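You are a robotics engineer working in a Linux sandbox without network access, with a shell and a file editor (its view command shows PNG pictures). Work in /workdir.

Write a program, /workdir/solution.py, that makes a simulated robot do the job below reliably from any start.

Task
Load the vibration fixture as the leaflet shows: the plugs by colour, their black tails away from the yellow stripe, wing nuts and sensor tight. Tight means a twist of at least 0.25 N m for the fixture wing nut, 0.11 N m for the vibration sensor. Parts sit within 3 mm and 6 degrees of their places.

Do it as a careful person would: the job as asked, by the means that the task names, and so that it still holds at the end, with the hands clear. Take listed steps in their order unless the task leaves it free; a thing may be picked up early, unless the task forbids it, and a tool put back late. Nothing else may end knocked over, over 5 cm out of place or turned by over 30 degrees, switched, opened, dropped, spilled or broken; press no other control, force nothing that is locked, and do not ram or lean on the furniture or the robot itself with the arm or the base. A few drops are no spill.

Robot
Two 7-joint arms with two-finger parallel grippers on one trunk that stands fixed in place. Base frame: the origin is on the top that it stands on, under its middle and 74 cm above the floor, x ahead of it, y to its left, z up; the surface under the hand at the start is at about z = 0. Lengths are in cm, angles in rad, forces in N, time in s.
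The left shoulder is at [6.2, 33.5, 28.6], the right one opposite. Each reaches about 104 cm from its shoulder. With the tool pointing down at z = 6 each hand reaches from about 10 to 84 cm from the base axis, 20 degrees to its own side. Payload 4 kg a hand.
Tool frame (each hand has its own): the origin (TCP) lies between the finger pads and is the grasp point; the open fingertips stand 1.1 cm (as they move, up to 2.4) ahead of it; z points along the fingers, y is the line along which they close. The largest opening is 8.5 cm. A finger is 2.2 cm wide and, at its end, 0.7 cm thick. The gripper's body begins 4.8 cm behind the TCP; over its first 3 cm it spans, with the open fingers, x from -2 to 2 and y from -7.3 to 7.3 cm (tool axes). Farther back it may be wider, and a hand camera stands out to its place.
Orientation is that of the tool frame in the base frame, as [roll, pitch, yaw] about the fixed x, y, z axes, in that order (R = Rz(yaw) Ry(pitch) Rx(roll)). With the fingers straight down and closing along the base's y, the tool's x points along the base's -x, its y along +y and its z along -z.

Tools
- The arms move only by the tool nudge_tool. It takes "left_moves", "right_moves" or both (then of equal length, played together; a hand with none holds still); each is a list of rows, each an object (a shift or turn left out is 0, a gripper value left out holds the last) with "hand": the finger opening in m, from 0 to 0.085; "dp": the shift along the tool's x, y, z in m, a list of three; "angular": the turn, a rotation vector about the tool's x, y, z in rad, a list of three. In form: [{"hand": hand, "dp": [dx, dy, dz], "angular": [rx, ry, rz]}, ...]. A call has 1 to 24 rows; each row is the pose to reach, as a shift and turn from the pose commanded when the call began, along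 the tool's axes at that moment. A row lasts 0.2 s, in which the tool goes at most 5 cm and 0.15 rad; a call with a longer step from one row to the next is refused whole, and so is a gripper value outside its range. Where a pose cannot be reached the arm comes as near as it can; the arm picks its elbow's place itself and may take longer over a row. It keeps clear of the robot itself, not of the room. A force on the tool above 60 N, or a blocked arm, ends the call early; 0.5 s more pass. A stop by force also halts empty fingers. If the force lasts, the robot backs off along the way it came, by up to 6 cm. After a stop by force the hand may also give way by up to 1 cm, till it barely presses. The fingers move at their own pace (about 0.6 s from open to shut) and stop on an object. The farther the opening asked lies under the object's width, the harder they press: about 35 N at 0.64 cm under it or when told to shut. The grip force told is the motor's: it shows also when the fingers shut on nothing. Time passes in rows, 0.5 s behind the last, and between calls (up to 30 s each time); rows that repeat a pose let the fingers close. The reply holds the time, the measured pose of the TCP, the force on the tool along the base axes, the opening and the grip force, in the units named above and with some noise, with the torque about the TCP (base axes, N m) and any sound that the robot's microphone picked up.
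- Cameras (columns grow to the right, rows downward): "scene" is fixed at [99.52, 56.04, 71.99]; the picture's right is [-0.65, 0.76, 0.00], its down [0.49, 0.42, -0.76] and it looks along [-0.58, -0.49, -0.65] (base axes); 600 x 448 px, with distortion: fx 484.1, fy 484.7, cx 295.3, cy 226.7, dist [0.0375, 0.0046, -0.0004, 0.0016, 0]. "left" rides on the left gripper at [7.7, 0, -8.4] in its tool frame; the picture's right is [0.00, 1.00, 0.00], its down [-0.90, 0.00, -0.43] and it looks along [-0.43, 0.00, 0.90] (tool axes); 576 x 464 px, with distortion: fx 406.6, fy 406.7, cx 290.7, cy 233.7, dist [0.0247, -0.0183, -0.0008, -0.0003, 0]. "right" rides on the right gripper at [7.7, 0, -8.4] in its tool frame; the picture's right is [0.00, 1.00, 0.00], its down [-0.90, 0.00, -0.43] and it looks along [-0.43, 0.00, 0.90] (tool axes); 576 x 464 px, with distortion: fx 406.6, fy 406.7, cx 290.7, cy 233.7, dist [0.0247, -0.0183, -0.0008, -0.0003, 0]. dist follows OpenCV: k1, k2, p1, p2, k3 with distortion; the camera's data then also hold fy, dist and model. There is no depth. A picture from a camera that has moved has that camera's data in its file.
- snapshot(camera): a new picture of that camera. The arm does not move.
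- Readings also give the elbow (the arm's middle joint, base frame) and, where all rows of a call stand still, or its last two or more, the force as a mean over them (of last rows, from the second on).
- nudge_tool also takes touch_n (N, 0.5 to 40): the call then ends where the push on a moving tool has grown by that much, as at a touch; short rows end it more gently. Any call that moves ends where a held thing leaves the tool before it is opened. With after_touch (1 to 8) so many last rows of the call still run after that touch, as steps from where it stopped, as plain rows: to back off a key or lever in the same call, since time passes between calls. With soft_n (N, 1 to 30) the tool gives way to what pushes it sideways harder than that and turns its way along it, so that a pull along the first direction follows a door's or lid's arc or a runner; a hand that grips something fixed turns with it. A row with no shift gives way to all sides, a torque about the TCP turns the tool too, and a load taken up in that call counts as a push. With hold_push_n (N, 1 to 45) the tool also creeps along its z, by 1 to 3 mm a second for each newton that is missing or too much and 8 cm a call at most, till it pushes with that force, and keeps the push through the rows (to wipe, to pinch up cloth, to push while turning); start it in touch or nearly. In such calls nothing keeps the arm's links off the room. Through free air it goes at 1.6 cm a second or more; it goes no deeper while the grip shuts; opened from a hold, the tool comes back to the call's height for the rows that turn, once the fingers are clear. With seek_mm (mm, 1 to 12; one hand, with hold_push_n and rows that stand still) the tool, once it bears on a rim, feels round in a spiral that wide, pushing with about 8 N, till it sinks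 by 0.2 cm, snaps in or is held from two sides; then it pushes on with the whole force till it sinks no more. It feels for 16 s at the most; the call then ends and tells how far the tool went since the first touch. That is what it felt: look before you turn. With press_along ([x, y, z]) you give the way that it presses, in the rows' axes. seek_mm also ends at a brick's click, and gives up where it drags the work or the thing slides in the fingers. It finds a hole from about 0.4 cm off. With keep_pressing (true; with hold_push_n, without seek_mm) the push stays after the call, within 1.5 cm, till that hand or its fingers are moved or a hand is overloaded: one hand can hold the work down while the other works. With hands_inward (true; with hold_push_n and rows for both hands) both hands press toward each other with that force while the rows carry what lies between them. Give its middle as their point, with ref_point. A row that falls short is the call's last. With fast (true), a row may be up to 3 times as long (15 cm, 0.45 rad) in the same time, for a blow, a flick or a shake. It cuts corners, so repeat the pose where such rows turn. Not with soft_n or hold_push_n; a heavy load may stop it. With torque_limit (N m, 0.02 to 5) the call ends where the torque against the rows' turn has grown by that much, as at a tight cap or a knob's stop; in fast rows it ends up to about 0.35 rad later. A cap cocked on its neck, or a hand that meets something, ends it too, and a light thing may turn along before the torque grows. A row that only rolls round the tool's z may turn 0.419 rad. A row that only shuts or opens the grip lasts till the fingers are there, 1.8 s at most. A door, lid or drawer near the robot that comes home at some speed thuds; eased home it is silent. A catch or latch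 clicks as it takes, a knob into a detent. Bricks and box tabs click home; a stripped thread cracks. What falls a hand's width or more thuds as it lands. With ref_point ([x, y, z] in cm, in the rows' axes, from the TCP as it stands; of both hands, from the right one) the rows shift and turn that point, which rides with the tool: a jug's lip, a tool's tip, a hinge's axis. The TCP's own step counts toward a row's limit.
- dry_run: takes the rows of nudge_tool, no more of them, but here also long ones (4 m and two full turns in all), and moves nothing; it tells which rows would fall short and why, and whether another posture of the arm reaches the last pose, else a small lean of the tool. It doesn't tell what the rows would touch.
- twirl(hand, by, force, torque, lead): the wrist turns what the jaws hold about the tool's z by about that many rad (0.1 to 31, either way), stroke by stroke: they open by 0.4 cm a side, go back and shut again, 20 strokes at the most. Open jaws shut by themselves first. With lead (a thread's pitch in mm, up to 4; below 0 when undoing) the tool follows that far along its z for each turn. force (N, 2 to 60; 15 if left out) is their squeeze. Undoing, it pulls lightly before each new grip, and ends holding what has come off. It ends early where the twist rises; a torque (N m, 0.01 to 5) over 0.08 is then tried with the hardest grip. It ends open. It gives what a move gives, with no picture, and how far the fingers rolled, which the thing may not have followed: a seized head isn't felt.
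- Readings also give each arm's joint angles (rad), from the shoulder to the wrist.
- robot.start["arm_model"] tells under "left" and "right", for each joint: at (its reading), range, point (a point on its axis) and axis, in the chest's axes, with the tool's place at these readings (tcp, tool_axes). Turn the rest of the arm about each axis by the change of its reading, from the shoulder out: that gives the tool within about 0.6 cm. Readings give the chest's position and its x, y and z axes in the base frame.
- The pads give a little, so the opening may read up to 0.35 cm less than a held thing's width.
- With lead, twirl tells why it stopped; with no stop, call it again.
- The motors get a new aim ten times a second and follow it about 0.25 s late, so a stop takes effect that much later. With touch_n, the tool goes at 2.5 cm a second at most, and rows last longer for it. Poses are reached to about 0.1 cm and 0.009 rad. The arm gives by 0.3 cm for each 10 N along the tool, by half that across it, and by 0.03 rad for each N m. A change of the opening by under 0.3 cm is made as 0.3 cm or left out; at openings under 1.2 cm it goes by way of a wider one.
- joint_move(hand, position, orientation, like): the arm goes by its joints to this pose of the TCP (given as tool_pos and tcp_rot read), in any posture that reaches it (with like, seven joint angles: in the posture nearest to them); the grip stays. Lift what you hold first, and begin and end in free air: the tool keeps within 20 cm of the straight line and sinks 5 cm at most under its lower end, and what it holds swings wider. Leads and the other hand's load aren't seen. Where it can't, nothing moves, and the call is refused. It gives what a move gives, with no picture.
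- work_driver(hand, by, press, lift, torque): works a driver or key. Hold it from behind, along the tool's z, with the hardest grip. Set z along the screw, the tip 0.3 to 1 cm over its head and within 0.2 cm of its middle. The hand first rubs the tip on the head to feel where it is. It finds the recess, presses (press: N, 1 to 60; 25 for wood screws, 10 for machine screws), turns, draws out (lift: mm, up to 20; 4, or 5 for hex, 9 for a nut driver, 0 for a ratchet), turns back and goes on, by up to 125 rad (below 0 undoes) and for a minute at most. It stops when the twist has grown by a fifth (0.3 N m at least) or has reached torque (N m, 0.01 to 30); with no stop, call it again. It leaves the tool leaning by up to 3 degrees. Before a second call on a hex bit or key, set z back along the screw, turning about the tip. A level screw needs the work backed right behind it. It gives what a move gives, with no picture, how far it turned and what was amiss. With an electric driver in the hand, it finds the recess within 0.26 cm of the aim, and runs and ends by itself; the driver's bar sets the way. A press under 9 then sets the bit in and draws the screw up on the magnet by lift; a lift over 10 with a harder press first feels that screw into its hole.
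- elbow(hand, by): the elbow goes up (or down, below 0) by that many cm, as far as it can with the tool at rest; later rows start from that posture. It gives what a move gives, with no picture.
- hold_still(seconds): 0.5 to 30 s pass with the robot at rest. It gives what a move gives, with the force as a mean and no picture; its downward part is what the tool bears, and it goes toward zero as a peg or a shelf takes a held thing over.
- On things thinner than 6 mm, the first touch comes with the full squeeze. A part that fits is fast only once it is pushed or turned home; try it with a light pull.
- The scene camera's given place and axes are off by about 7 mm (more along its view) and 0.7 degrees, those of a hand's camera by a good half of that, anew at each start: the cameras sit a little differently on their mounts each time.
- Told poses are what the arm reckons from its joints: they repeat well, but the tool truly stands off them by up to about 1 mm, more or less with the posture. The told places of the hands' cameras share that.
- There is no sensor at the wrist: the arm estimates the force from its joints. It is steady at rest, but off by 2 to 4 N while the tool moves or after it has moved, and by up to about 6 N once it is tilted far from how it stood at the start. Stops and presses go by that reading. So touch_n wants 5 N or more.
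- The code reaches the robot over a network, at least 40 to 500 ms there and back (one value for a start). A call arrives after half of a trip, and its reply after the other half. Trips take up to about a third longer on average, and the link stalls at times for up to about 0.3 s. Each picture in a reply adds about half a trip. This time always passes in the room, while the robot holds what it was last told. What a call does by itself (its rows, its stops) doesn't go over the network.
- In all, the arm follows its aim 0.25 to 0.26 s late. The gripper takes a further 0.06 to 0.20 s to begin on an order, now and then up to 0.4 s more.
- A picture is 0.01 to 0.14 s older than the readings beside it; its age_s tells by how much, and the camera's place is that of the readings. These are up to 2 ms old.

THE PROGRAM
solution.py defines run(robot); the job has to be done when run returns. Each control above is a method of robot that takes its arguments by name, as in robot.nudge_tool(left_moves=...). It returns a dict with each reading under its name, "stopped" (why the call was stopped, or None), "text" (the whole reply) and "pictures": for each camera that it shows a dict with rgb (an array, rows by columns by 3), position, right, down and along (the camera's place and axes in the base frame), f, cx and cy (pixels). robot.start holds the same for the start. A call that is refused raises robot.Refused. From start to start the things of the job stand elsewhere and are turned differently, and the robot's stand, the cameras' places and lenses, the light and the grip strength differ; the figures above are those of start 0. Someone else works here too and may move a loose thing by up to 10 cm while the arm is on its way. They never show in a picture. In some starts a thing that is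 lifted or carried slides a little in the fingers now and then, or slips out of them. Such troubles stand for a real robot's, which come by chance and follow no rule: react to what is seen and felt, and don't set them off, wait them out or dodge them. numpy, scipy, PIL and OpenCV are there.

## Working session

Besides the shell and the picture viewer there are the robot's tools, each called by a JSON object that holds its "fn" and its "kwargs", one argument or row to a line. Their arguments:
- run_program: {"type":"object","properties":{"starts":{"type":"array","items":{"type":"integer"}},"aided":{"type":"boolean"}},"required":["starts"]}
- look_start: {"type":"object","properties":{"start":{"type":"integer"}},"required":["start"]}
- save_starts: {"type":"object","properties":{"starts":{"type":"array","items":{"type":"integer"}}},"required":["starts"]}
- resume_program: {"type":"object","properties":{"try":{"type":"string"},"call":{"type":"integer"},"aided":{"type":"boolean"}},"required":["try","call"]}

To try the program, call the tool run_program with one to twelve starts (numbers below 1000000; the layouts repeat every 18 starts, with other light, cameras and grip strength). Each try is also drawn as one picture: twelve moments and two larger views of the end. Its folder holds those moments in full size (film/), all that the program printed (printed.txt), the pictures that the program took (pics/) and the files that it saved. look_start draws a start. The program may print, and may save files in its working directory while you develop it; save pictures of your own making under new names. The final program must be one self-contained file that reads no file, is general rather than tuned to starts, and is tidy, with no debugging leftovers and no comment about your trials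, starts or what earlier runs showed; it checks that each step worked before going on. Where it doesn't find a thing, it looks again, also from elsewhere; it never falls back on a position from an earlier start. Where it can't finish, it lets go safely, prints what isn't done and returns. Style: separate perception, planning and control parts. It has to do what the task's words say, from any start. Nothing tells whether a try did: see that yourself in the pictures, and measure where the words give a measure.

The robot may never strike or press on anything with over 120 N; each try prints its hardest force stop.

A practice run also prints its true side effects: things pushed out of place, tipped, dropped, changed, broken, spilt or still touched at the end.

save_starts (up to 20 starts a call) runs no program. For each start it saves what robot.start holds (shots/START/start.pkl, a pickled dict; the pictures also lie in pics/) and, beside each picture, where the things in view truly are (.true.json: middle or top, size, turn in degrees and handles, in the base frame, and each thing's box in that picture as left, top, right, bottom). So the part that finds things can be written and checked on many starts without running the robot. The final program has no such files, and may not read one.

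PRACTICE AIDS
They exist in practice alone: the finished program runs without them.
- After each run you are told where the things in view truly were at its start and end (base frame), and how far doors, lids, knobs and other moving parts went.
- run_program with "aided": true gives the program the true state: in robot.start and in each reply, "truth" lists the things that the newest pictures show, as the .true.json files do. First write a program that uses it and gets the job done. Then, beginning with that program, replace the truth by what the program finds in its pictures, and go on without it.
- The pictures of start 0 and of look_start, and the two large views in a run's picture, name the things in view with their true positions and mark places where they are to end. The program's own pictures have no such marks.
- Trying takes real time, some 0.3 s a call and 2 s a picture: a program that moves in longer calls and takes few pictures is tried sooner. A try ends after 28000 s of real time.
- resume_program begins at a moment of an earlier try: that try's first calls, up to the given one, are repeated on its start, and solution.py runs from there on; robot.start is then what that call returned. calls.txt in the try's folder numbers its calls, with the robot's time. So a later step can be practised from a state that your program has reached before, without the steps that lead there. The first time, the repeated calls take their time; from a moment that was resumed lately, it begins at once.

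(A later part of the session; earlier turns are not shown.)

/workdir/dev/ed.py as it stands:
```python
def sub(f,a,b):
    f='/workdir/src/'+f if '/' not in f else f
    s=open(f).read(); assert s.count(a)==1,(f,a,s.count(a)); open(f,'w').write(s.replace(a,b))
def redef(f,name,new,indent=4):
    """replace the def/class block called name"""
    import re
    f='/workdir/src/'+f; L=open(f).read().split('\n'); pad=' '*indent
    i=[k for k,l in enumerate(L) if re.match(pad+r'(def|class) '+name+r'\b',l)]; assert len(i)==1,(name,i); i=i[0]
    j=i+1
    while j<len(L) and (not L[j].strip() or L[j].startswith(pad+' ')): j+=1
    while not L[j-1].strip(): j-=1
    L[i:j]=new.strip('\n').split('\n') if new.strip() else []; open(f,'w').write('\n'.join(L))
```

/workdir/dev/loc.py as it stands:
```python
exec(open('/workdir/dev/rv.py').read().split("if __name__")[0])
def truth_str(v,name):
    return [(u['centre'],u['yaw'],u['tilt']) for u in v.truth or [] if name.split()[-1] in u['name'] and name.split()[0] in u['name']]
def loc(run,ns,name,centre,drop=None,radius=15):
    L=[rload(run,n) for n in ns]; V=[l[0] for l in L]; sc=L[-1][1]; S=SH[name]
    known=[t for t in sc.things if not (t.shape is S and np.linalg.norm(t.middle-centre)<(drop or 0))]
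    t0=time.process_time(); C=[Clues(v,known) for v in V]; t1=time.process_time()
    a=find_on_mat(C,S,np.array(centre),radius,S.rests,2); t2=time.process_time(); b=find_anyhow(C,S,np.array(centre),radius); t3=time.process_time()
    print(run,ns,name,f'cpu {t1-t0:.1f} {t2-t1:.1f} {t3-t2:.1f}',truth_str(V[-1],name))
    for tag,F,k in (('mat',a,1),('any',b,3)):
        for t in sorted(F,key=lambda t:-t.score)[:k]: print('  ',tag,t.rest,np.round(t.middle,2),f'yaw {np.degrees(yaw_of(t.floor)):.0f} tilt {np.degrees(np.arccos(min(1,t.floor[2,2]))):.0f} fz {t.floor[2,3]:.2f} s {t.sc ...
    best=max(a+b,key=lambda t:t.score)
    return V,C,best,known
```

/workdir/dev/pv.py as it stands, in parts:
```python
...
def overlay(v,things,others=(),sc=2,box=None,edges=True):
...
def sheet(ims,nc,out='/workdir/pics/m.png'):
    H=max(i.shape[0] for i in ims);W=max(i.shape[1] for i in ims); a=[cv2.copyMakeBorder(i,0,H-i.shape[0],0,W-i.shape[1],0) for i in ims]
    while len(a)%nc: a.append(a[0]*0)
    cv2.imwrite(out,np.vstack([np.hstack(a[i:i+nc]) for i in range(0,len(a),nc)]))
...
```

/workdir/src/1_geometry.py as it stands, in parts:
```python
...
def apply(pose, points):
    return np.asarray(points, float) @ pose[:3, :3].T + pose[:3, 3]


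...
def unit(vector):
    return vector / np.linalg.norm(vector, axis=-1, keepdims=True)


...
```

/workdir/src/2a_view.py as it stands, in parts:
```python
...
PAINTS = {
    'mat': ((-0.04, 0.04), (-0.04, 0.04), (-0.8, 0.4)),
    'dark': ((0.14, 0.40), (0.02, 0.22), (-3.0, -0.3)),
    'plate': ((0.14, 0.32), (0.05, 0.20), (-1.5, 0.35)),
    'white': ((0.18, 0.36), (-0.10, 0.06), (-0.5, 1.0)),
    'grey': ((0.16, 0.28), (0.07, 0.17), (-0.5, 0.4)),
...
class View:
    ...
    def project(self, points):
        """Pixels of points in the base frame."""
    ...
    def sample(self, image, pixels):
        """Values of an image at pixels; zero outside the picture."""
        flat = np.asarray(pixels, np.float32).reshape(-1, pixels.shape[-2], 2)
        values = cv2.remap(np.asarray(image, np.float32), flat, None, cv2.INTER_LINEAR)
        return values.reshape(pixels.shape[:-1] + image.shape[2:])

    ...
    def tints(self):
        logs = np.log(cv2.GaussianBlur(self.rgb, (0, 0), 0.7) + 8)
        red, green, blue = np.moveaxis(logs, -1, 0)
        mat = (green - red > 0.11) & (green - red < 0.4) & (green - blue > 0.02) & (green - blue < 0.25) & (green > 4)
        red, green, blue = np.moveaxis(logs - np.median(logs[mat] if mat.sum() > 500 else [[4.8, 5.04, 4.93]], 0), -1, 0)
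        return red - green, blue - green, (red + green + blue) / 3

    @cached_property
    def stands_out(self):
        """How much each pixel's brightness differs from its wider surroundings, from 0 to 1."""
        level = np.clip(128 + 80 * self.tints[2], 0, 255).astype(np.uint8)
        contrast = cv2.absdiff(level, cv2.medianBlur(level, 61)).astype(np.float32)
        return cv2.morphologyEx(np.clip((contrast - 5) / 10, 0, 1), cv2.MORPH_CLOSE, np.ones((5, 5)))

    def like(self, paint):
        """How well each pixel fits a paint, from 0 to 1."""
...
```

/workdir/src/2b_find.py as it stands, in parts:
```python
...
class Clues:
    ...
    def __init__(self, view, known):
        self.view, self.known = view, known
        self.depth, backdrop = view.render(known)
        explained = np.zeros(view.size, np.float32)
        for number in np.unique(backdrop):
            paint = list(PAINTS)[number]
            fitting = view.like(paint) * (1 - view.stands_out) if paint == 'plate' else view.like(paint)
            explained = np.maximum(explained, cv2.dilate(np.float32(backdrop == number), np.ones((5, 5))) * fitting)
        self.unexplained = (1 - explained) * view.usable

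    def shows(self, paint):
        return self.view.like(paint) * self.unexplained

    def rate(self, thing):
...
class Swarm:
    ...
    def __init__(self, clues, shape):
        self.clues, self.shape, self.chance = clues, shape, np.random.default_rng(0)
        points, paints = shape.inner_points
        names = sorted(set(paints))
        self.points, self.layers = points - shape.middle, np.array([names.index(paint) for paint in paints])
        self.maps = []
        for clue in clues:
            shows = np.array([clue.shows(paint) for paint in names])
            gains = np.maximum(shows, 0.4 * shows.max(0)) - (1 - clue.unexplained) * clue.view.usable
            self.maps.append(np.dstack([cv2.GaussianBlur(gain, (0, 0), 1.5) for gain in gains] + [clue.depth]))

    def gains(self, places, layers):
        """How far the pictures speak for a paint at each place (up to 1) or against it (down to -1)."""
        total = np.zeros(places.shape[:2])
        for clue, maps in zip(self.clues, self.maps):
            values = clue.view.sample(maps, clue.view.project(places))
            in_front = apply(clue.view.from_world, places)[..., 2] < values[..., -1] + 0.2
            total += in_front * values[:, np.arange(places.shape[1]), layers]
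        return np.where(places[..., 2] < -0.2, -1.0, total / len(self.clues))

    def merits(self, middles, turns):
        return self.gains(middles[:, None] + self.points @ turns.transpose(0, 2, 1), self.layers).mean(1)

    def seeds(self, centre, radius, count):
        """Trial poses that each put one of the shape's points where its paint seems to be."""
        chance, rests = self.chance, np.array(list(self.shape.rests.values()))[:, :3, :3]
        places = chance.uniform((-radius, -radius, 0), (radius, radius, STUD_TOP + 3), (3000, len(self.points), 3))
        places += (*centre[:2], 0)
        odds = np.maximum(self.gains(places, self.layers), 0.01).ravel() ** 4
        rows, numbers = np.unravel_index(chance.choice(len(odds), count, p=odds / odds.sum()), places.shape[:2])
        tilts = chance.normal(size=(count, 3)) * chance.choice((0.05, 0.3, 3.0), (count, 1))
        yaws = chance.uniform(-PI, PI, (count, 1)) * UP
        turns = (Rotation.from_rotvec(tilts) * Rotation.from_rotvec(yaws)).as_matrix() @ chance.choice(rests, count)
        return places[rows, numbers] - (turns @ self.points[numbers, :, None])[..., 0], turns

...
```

View /workdir/pics/m.png

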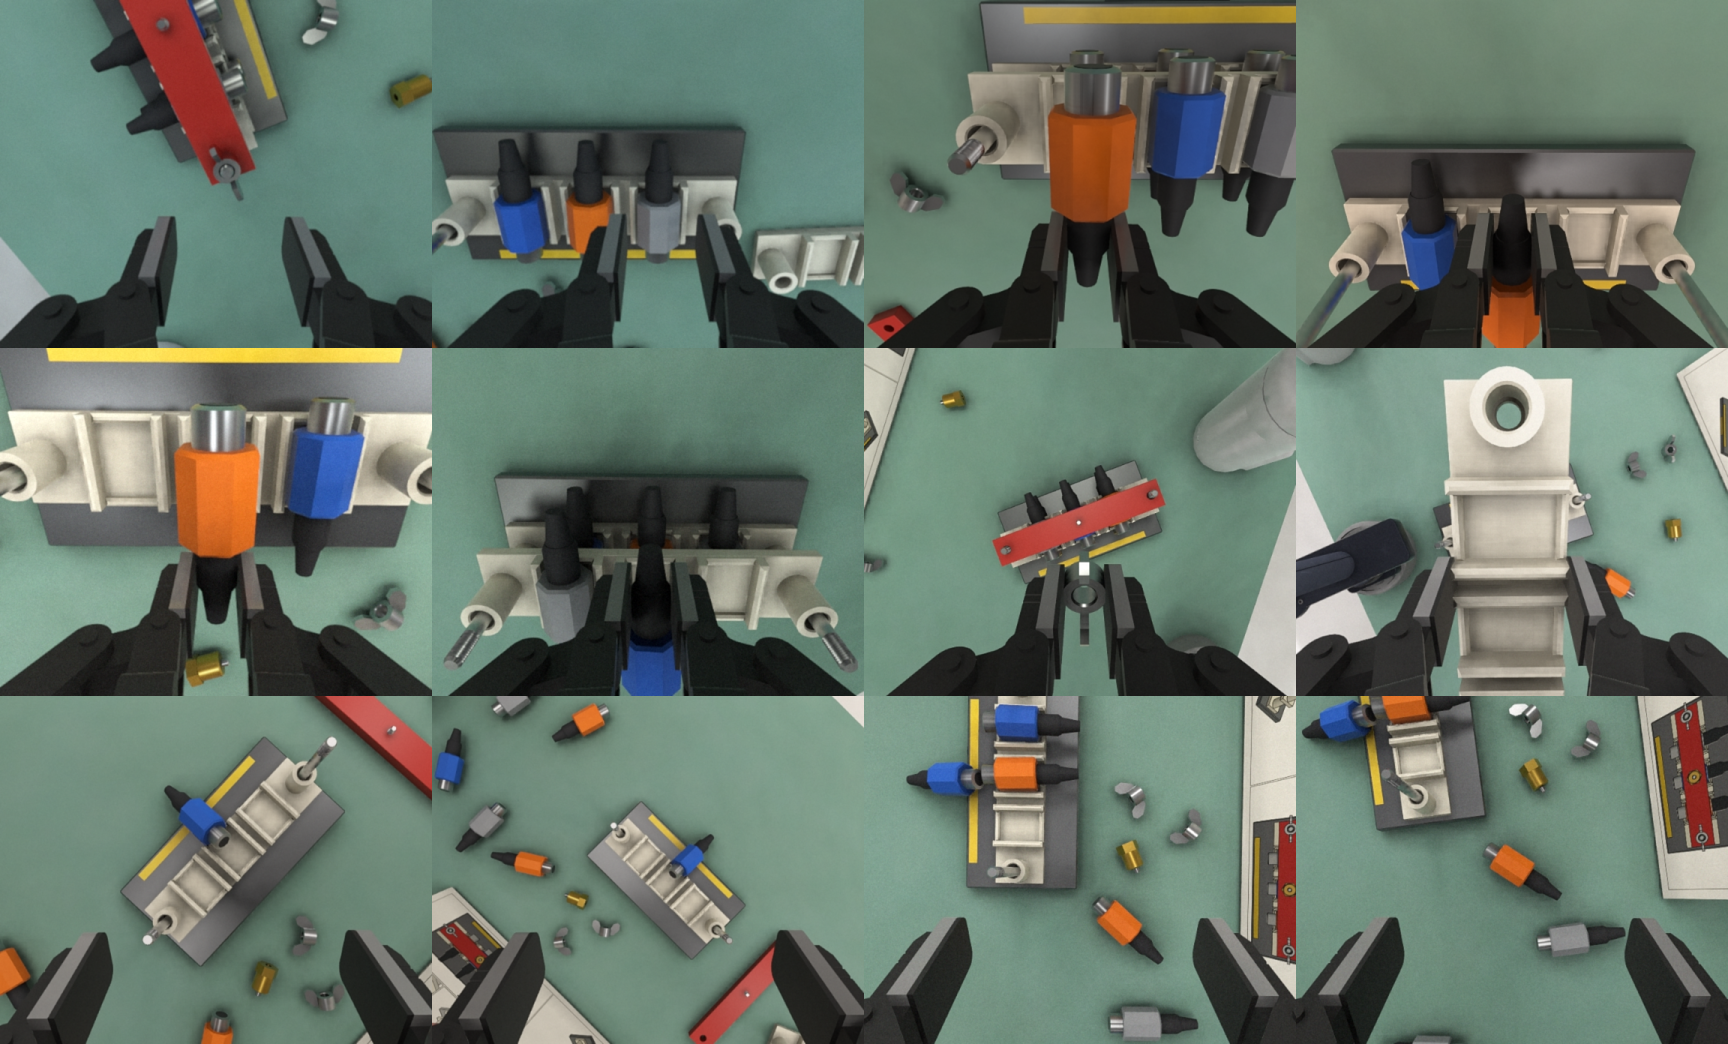

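```bash
cd /workdir; cat > /tmp/p.py <<'E'
exec(open('/workdir/dev/ed.py').read())
V='2a_view.py'; F='2b_find.py'
redef(V,'stands_out','''
    def sharpness(self):
        """How sharply the brightness changes at each pixel, from 0 to 1."""
        return np.clip((cv2.morphologyEx(self.tints[2], cv2.MORPH_GRADIENT, np.ones((3, 3))) - 0.12) / 0.1, 0, 1)
''')
sub(F,'''            paint = list(PAINTS)[number]
            fitting = view.like(paint) * (1 - view.stands_out) if paint == 'plate' else view.like(paint)
            explained = np.maximum(explained, cv2.dilate(np.float32(backdrop == number), np.ones((5, 5))) * fitting)
        self.unexplained = (1 - explained) * view.usable

    def shows(self, paint):
        return self.view.like(paint) * self.unexplained
''','''            paint, expected = list(PAINTS)[number], np.float32(backdrop == number)
            fitting = view.like(paint)
            if paint == 'plate':  # it is glossy: only sharp edges betray a grey thing on it
                edges = view.sharpness * cv2.erode(expected, np.ones((9, 9)))
                fitting = fitting * (1 - cv2.morphologyEx(edges, cv2.MORPH_CLOSE, np.ones((15, 15))))
            explained = np.maximum(explained, cv2.dilate(expected, np.ones((5, 5))) * fitting)
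        self.unexplained = cv2.morphologyEx(1 - explained, cv2.MORPH_OPEN, np.ones((3, 3))) * view.usable
        self.novelty = (0.4 + 0.6 * self.unexplained) * view.usable

    def shows(self, paint):
        """Where a new thing could be showing a paint; less so where something known would look alike."""
        return self.view.like(paint) * self.novelty
''')
sub(F,'''            shows = np.array([clue.shows(paint) for paint in names])
            gains = np.maximum(shows, 0.4 * shows.max(0)) - (1 - clue.unexplained) * clue.view.usable
''','''            likes = np.array([clue.view.like(paint) for paint in names])
            gains = (np.maximum(likes, 0.4 * likes.max(0)) - 1 + clue.unexplained) * clue.view.usable
''')
E
python /tmp/p.py; cat > /tmp/a.py <<'E'
exec(open('/workdir/dev/loc.py').read())
ims=[]
for a in [('026_start0',[23,24],'saddle',[45,12.5,10]),('026_start4',[27,28],'blue plug',[45.7,4.4,10]),('026_start4',[90,91],'orange plug',[39.7,-1,5]),('026_start11',[81,83],'clamp bar',[22.3,-15,9.6],3)]:
    V,C,b,k=loc(*a); ims+=[overlay(v,[b],k,sc=1)[60:400] for v in V]+[cv2.cvtColor((C[0].unexplained*255).astype(np.uint8),cv2.COLOR_GRAY2BGR)[60:400]]
sheet(ims,3)
E
python /tmp/a.py
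```

```text
026_start0 [23, 24] saddle cpu 0.1 0.2 1.5 [([68.0, 8.5, 1.8], -174.0, 0), ([45.0, 12.6, 3.2], 2.0, 0)]
   mat level [45.18 12.48  1.78] yaw 2 tilt 0 fz 0.00 s 0.23 sup 0.42
   any level [45.66 13.45  9.89] yaw 172 tilt 102 fz 10.27 s 0.40 sup 0.26
   any level [42.03 12.48  9.97] yaw -7 tilt 94 fz 10.09 s 0.38 sup 0.45
   any level [44.79 13.37 11.08] yaw 17 tilt 87 fz 11.00 s 0.38 sup 0.30
026_start4 [27, 28] blue plug cpu 0.1 0.3 1.0 [([48.0, 10.0, 2.8], 154.0, 130), ([14.8, -4.3, 1.4], 33.0, 0)]
   mat level [48.2   8.17  1.4 ] yaw -88 tilt 0 fz 0.00 s 0.59 sup 0.64
   any level [48.04 10.17  2.36] yaw 88 tilt 27 fz 1.11 s 0.70 sup 0.86
   any level [48.02 10.46  2.47] yaw 87 tilt 32 fz 1.28 s 0.52 sup 0.60
   any level [48.02 10.49  2.44] yaw 87 tilt 32 fz 1.25 s 0.51 sup 0.59
026_start4 [90, 91] orange plug cpu 0.1 0.3 1.1 [([48.1, 3.8, 3.6], -178.0, 0), ([33.5, -5.6, 1.4], 138.0, 0)]
   mat level [48.79  4.57  1.4 ] yaw -88 tilt 0 fz 0.00 s 0.47 sup 0.32
   any level [47.6   4.31  5.44] yaw -107 tilt 50 fz 4.55 s 0.32 sup 0.36
   any level [47.91  4.61  4.73] yaw -109 tilt 54 fz 3.91 s 0.25 sup 0.36
   any level [47.67  4.61  6.  ] yaw -111 tilt 62 fz 5.35 s 0.16 sup 0.40
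026_start11 [81, 83] clamp bar cpu 0.1 0.2 1.2 [([22.2, -15.0, 9.6], 39.0, 0)]
   mat level [ 22.3  -15.     0.95] yaw 40 tilt 0 fz 0.00 s 0.00 sup 0.00
   any level [ 23.85 -12.65  19.54] yaw 82 tilt 87 fz 19.49 s 0.43 sup 0.04
   any level [ 23.98 -13.87  20.09] yaw 45 tilt 91 fz 20.10 s 0.37 sup 0.04
   any level [ 18.61 -17.23  19.32] yaw 34 tilt 89 fz 19.29 s 0.34 sup 0.04
```

View /workdir/pics/m.png

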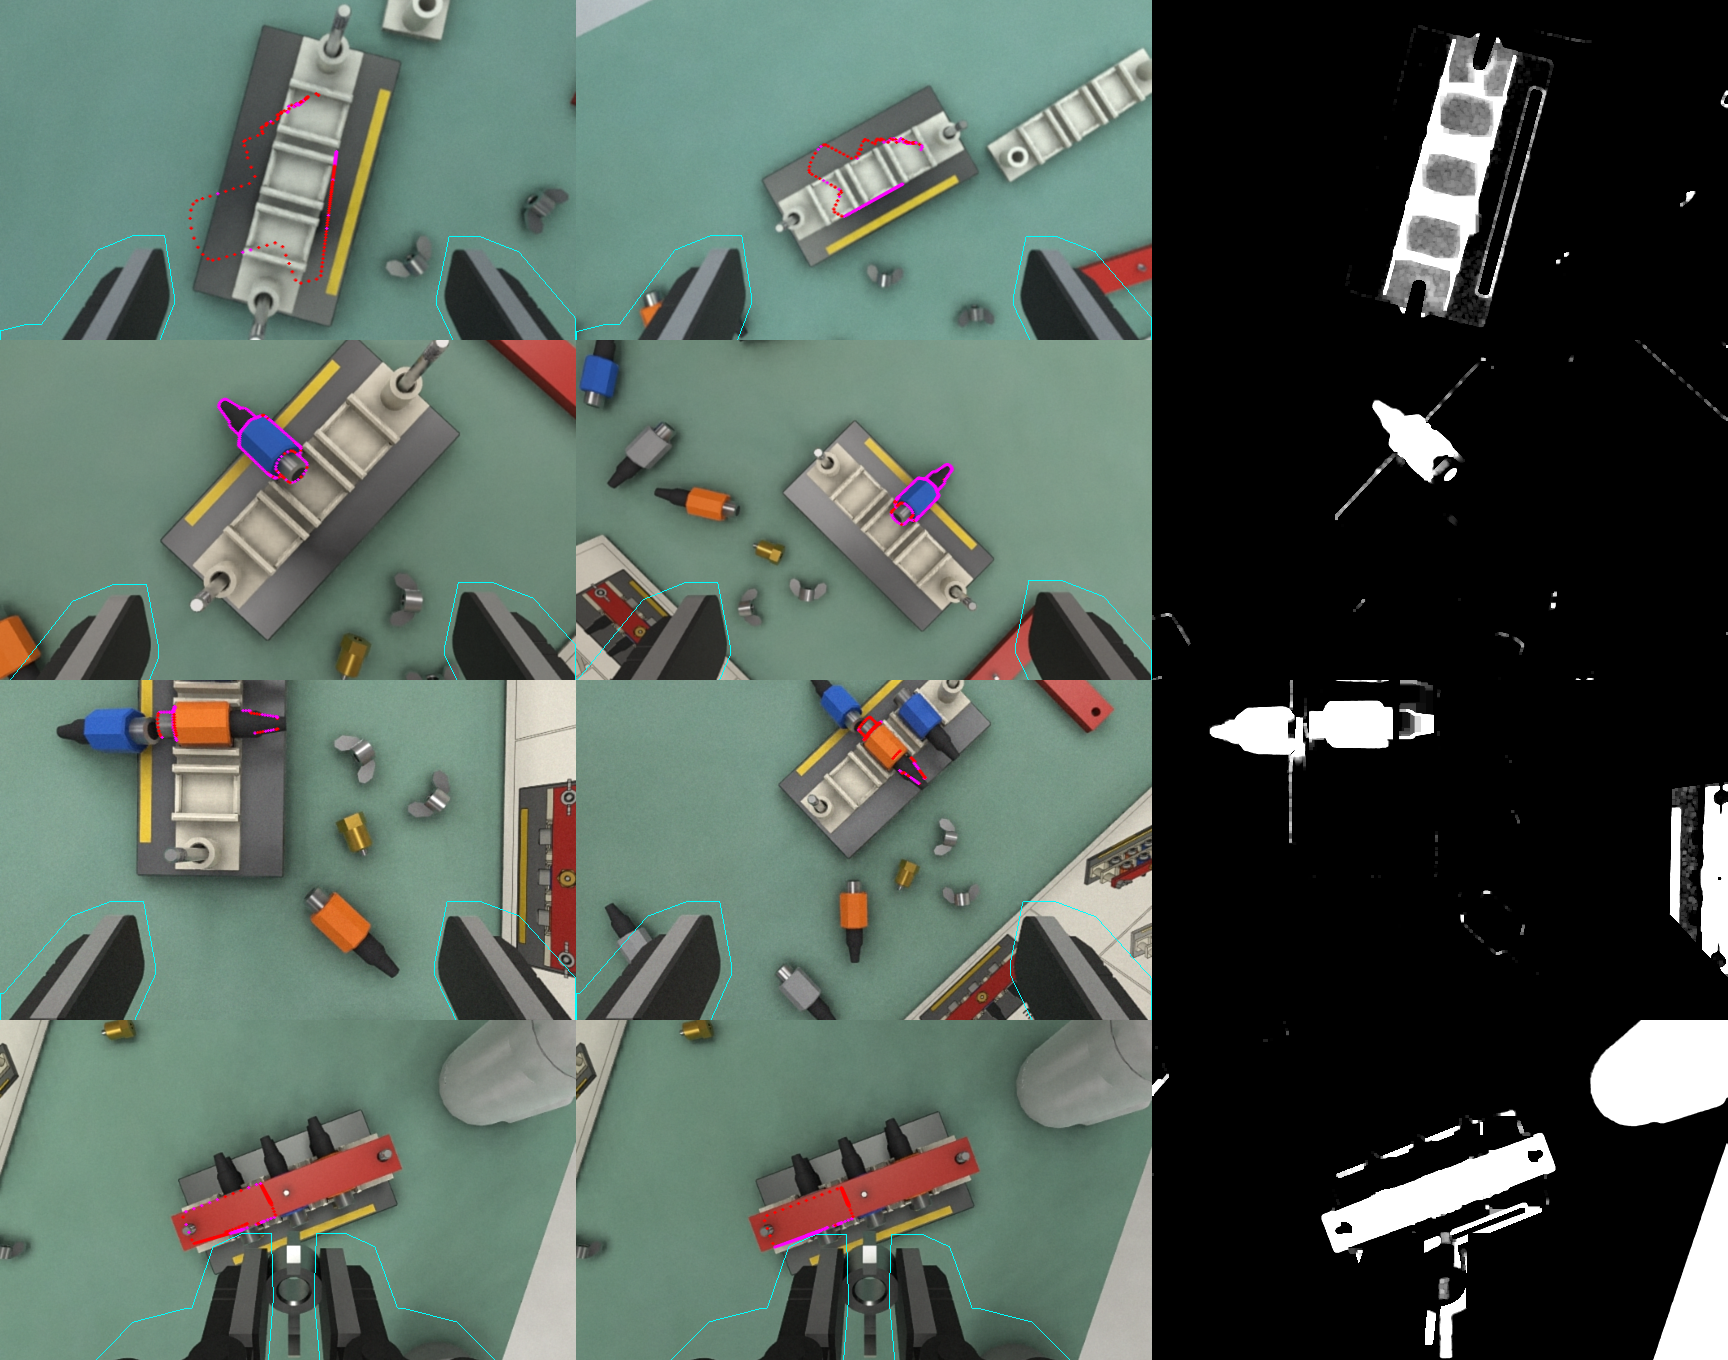

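```bash
cd /workdir; cat > /tmp/p.py <<'E'
exec(open('/workdir/dev/ed.py').read())
F='2b_find.py'
redef(F,'gains','''
    def gains(self, places, layers):
        """How far each picture speaks for a paint at each place (up to 1) or against it (down to -1)."""
        gains = []
        for clue, maps in zip(self.clues, self.maps):
            values = clue.view.sample(maps, clue.view.project(places))
            in_front = apply(clue.view.from_world, places)[..., 2] < values[..., -1] + 0.2
            gains.append(in_front * values[:, np.arange(places.shape[1]), layers])
        return np.where(places[..., 2] < -0.2, -1.0, gains)
''')
redef(F,'merits','''
    def merits(self, middles, turns):
        """The gains of each trial pose, summed over the area that it takes up in the pictures."""
        sights = unit(np.array([middles - clue.view.eye for clue in self.clues]))
        areas = abs(np.einsum('vni,nij->vnj', sights, turns)) @ (1 / self.points.std(0))
        places = middles[:, None] + self.points @ turns.transpose(0, 2, 1)
        return (areas * self.gains(places, self.layers).mean(2)).sum(0)
''')
sub(F,"np.maximum(self.gains(places, self.layers), 0.01)","np.maximum(self.gains(places, self.layers).mean(0), 0.01)")
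E
python /tmp/p.py; python /tmp/a.py
```

```text
026_start0 [23, 24] saddle cpu 0.1 0.2 1.4 [([68.0, 8.5, 1.8], -174.0, 0), ([45.0, 12.6, 3.2], 2.0, 0)]
   mat level [45.18 12.48  1.78] yaw 2 tilt 0 fz 0.00 s 0.23 sup 0.42
   any level [44.85 12.33  1.08] yaw 2 tilt 170 fz 2.84 s 0.64 sup 0.74
   any level [44.85 13.03  1.9 ] yaw -178 tilt 158 fz 3.55 s 0.63 sup 0.59
   any level [44.9  12.56  3.35] yaw 2 tilt 0 fz 1.57 s 0.63 sup 0.88
026_start4 [27, 28] blue plug cpu 0.1 0.3 1.0 [([48.0, 10.0, 2.8], 154.0, 130), ([14.8, -4.3, 1.4], 33.0, 0)]
   mat level [48.2   8.17  1.4 ] yaw -88 tilt 0 fz 0.00 s 0.59 sup 0.64
   any level [48.01 10.13  2.48] yaw 88 tilt 25 fz 1.22 s 0.72 sup 0.91
   any level [47.99 10.09  2.67] yaw 88 tilt 25 fz 1.41 s 0.72 sup 0.91
   any level [47.99 10.1   2.62] yaw 88 tilt 25 fz 1.35 s 0.72 sup 0.91
026_start4 [90, 91] orange plug cpu 0.1 0.3 1.1 [([48.1, 3.8, 3.6], -178.0, 0), ([33.5, -5.6, 1.4], 138.0, 0)]
   mat level [48.79  4.57  1.4 ] yaw -88 tilt 0 fz 0.00 s 0.47 sup 0.32
   any level [48.16  3.91  3.62] yaw -90 tilt 16 fz 2.27 s 0.63 sup 0.66
   any level [48.17  3.93  3.56] yaw -90 tilt 16 fz 2.22 s 0.62 sup 0.66
   any level [48.18  3.93  3.48] yaw -91 tilt 13 fz 2.12 s 0.62 sup 0.60
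026_start11 [81, 83] clamp bar cpu 0.1 0.2 1.3 [([22.2, -15.0, 9.6], 39.0, 0)]
   mat level [ 22.3  -15.     0.95] yaw 40 tilt 0 fz 0.00 s 0.00 sup 0.00
   any level [ 22.35 -15.     9.77] yaw -141 tilt 5 fz 8.82 s 0.84 sup 0.85
   any level [ 22.35 -15.     9.77] yaw -141 tilt 5 fz 8.82 s 0.83 sup 0.85
   any level [ 22.35 -15.     9.77] yaw 39 tilt 5 fz 8.82 s 0.83 sup 0.85
```

```bash
cd /workdir; grep -h "torque_limit" runs/025_start0/log.txt | grep "row" | head -5 | cut -c1-260; grep -h -A8 "proves_tight" runs/025_start0/log.txt | head -24 | cut -c1-230; cat runs/025_start0/printed.txt | tail -3;  grep -n "sensor" runs/025_start0/log.txt | head -20 | cut -c1-250
```

```text
    . 944.2 nudge l 16 {'torque_limit': 0.5} [36.06, 12.37, 12.51] w 1.61 F [-1.2, -0.7, 1.5] Mz 0.07 q [1.5, -0.9, 0.7] row 5 (left hand): the torque grew by the amount asked
      . 948.7 nudge l 9 {'torque_limit': 0.4} [36.06, 12.37, 12.51] w 1.61 F [-1.4, -1.9, 2.3] Mz 0.25 q [1.4, -0.9, 0.7] row 3 (left hand): the torque grew by the amount asked
    . 1162.1 nudge l 16 {'torque_limit': 0.5} [53.66, 12.98, 12.53] w 1.61 F [0.3, -0.2, 0.8] Mz 0.05 q [1.3, -1.0, 0.9] row 6 (left hand): the torque grew by the amount asked
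      . 1166.0 nudge l 9 {'torque_limit': 0.4} [53.65, 13.0, 12.53] w 1.64 F [-1.8, -1.6, 1.3] Mz 0.07 q [1.3, -0.9, 0.9] row 3 (left hand): the torque grew by the amount asked
    proves_tight left Thread(stud=1.7, entry=0.8, pitch=0.125, strokes=(3.141592653589793, 1.5707963267948966), 
      . 945.6 nudge l 2 h4.6  [36.06, 12.37, 12.51] w 4.6 F [-1.6, -1.3, 1.4] Mz 0.05 q [1.5, -0.9, 0.7] 
      . 947.4 nudge l 2 h0.9  [36.05, 12.37, 12.51] w 1.61 F [-1.5, -1.3, 1.5] Mz 0.18 q [1.5, -0.9, 0.7] 
      . 948.7 nudge l 9 {'torque_limit': 0.4} [36.06, 12.37, 12.51] w 1.61 F [-1.4, -1.9, 2.3] Mz 0.25 q [1.4, -0.9, 0.7] row 3 (left hand): the torque grew by the amount asked
      . 950.1 nudge l 2 h4.6  [36.04, 12.37, 12.51] w 4.6 F [-1.4, -1.8, 1.7] Mz 0.14 q [1.4, -0.9, 0.7] 
    => proves_tight True
  => screw_down True
  . 951.1 nudge l 2  [36.01, 12.37, 19.51] w 4.6 F [0.2, -0.2, 1.2] Mz 0.13 q [1.6, -0.8, 0.6] 
  . 951.9 nudge l 1  [36.02, 12.38, 19.54] w 4.6 F [-0.4, -0.5, 0.7] Mz 0.12 q [1.6, -0.8, 0.6] 
  track_fixture v79 -> True  d[-0.11, 0.1, -0.0] r[0.0, -0.0, -0.7] sup0.65 TRUE [44.8, 12.7, 5.7] yaw 2.0 tilt 0 z [0.0, 11.5] cpu0.3
  track_part v79 <wing nut upright [36.21, 12.12, 10.83] yaw -8.7 s0.67/0.23> -> True  d[0.13, 0.11, -0.0] r[-0.0, 0.1, 12.1] sup0.23 TRUE [36.1, 12.4, 10.9] yaw 7.0 tilt 0 z [9.8, 11.9] cpu0.0
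next_transfer [right wing nut] -> [right wing nut,<T left <wing nut level [41.51, 2.21, 0.85] yaw 56.7 s0.93/0.89> grip [3.14, 0.0, 0.0] to [44.5, -5.9, 0.8] level st0.0 c6.1>]  cpu1.9
. 957.4 nudge l 13 h4.6  [41.98, 2.98, 10.2] w 4.6 F [-0.6, -1.4, 1.2] Mz 0.2 q [0.9, -0.7, 2.1] 
. 959.3 elbow l 0 {'by': 4.243086229691144} [42.01, 2.98, 10.28] w 4.6 F [-0.9, -0.9, 1.0] Mz 0.11 q [0.4, -0.3, 1.7] 
--
    proves_tight left Thread(stud=1.7, entry=0.8, pitch=0.125, strokes=(3.141592653589793, 1.5707963267948966), 
      . 1163.5 nudge l 2 h4.6  [53.66, 12.98, 12.53] w 4.6 F [-0.5, -1.1, 0.1] Mz -0.04 q [1.3, -1.0, 0.9] 
      . 1164.9 nudge l 2 h0.9  [53.67, 12.98, 12.53] w 1.61 F [-0.8, -1.2, 0.3] Mz 0.04 q [1.3, -1.0, 0.8] 
      . 1166.0 nudge l 9 {'torque_limit': 0.4} [53.65, 13.0, 12.53] w 1.64 F [-1.8, -1.6, 1.3] Mz 0.07 q [1.3, -0.9, 0.9] row 3 (left hand): the torque grew by the amount asked
      . 1167.4 nudge l 2 h4.6  [53.65, 13.0, 12.52] w 4.63 F [-1.1, -1.6, 1.2] Mz -0.08 q [1.3, -0.9, 0.9] 
    => proves_tight True
  => screw_down True
  . 1168.6 nudge l 2  [53.66, 13.0, 19.6] w 4.63 F [0.3, -1.9, 0.9] Mz 0.0 q [1.3, -0.9, 0.8] 
  . 1169.4 nudge l 1  [53.66, 13.01, 19.55] w 4.63 F [0.3, -1.9, 0.9] Mz 0.0 q [1.3, -0.9, 0.8] 
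Trying again: the blue plug is not seen in the fingers.
Trying again: the blue plug is not seen in the fingers.
Stopped: the vibration sensor could not be mounted. Not done: vibration sensor.
1002:next_transfer [vibration sensor] -> [vibration sensor,<T left <sensor level [33.24, -3.94, 0.92] yaw -83.7 s0.89/0.82> grip [0.59, 0.0, 0.0, 0.0, 1.74] to [46.4, -4.2, 1.0] level st0.0 c6.5>]  cpu0.6
1005:inspect left <sensor level [33.24, -3.94, 0.92] yaw -83.7 s0.89/0.82>
1007:  recognise [v88] <sensor level [33.12, -4.06, 0.92] yaw -84.4 s0.88/0.83> 3.00 -> True  d[-0.12, 0.0, 0.11] r[0.0, -0.7, 0.0] sup0.83 TRUE [33.2, -4.1, 0.9] yaw -84.0 tilt 92 z [-0.1, 1.9] cpu0.3
1009:next_transfer [vibration sensor] -> [vibration sensor,<T left <sensor level [33.12, -4.06, 0.92] yaw -84.4 s0.88/0.83> grip [0.59, 0.0, 0.0, 0.0, 1.74] to [31.6, -4.2, 1.0] level st0.0 c5.7>]  cpu0.6
1010:pick <T left <sensor level [33.12, -4.06, 0.92] yaw -84.4 s0.88/0.83> grip [0.59, 0.0, 0.0, 0.0, 1.74] to [31.6, -4.2, 1.0] level st0.0 c5.7>
1016:put_down <T left <sensor level [33.12, -4.06, 3.92] yaw -84.4 s0.88/0.83> grip [0.59, 0.0, 0.0, 0.0, 1.74] to [31.6, -4.2, 1.0] level st0.0 c5.7>
1021:next_transfer [vibration sensor] -> [vibration sensor,<T right <sensor level [33.0, -5.0, 0.92] yaw -30.0 s0.88/0.83> grip [0.01, 0.0, -0.79, 0.0, 1.74] to [45.0, -5.0, 0.0] upright st0.0 c4.1>]  cpu1.8
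1025:inspect right <sensor level [33.0, -5.0, 0.92] yaw -30.0 s0.88/0.83>
1027:  recognise [v89] <sensor level [33.0, -5.0, 0.92] yaw -30.0 s0.88/0.83> 3.00 -> False  d[0.0, 0.0, 0.0] r[0.0, 0.0, 0.0] sup0.83 TRUE [33.0, -4.9, 0.9] yaw -31.0 tilt 92 z [-0.1, 1.9] cpu0.2
1033:next_transfer [vibration sensor] -> [vibration sensor,<T right <sensor level [33.0, -4.92, 0.92] yaw -30.9 s0.90/0.93> grip [0.01, 0.0, -0.79, 0.0, 1.74] to [37.0, -5.0, 0.0] upright st0.0 c4.2>]  cpu1.8
1035:inspect right <sensor level [33.0, -4.92, 0.92] yaw -30.9 s0.90/0.93>
1037:  recognise [v91] <sensor level [33.0, -4.92, 0.92] yaw -30.9 s0.90/0.93> 3.00 -> False  d[0.0, 0.0, 0.0] r[0.0, 0.0, 0.0] sup0.93 TRUE [33.0, -4.9, 0.9] yaw -31.0 tilt 92 z [-0.1, 1.9] cpu0.2
1043:next_transfer [vibration sensor] -> [vibration sensor,<T right <sensor level [33.02, -4.93, 0.92] yaw -30.2 s0.87/0.83> grip [0.01, 0.0, -0.79, 0.0, 1.74] to [45.0, -5.0, 0.0] upright st0.0 c4.1>]  cpu1.7
1045:inspect right <sensor level [33.02, -4.93, 0.92] yaw -30.2 s0.87/0.83>
1047:  recognise [v93] <sensor level [33.02, -4.93, 0.92] yaw -30.2 s0.87/0.83> 3.00 -> False  d[0.0, 0.0, 0.0] r[0.0, 0.0, 0.0] sup0.83 TRUE [33.0, -4.9, 0.9] yaw -31.0 tilt 92 z [-0.1, 1.9] cpu0.2
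1053:next_transfer [vibration sensor] -> [vibration sensor,<T right <sensor level [33.0, -4.91, 0.92] yaw -30.2 s0.89/0.86> grip [0.01, 0.0, -0.79, 0.0, 1.74] to [37.0, -5.0, 0.0] upright st0.0 c4.2>]  cpu1.7
1055:inspect right <sensor level [33.0, -4.91, 0.92] yaw -30.2 s0.89/0.86>
1057:  recognise [v95] <sensor level [33.0, -4.91, 0.92] yaw -30.2 s0.89/0.86> 3.00 -> False  d[0.0, 0.0, 0.0] r[0.0, 0.0, 0.0] sup0.86 TRUE [33.0, -4.9, 0.9] yaw -31.0 tilt 92 z [-0.1, 1.9] cpu0.2
1063:next_transfer [vibration sensor] -> [vibration sensor,<T right <sensor level [33.02, -4.88, 0.92] yaw -30.5 s0.88/0.84> grip [0.01, 0.0, -0.79, 0.0, 1.74] to [37.0, -5.0, 0.0] upright st0.0 c4.2>]  cpu1.6
1065:inspect right <sensor level [33.02, -4.88, 0.92] yaw -30.5 s0.88/0.84>
```

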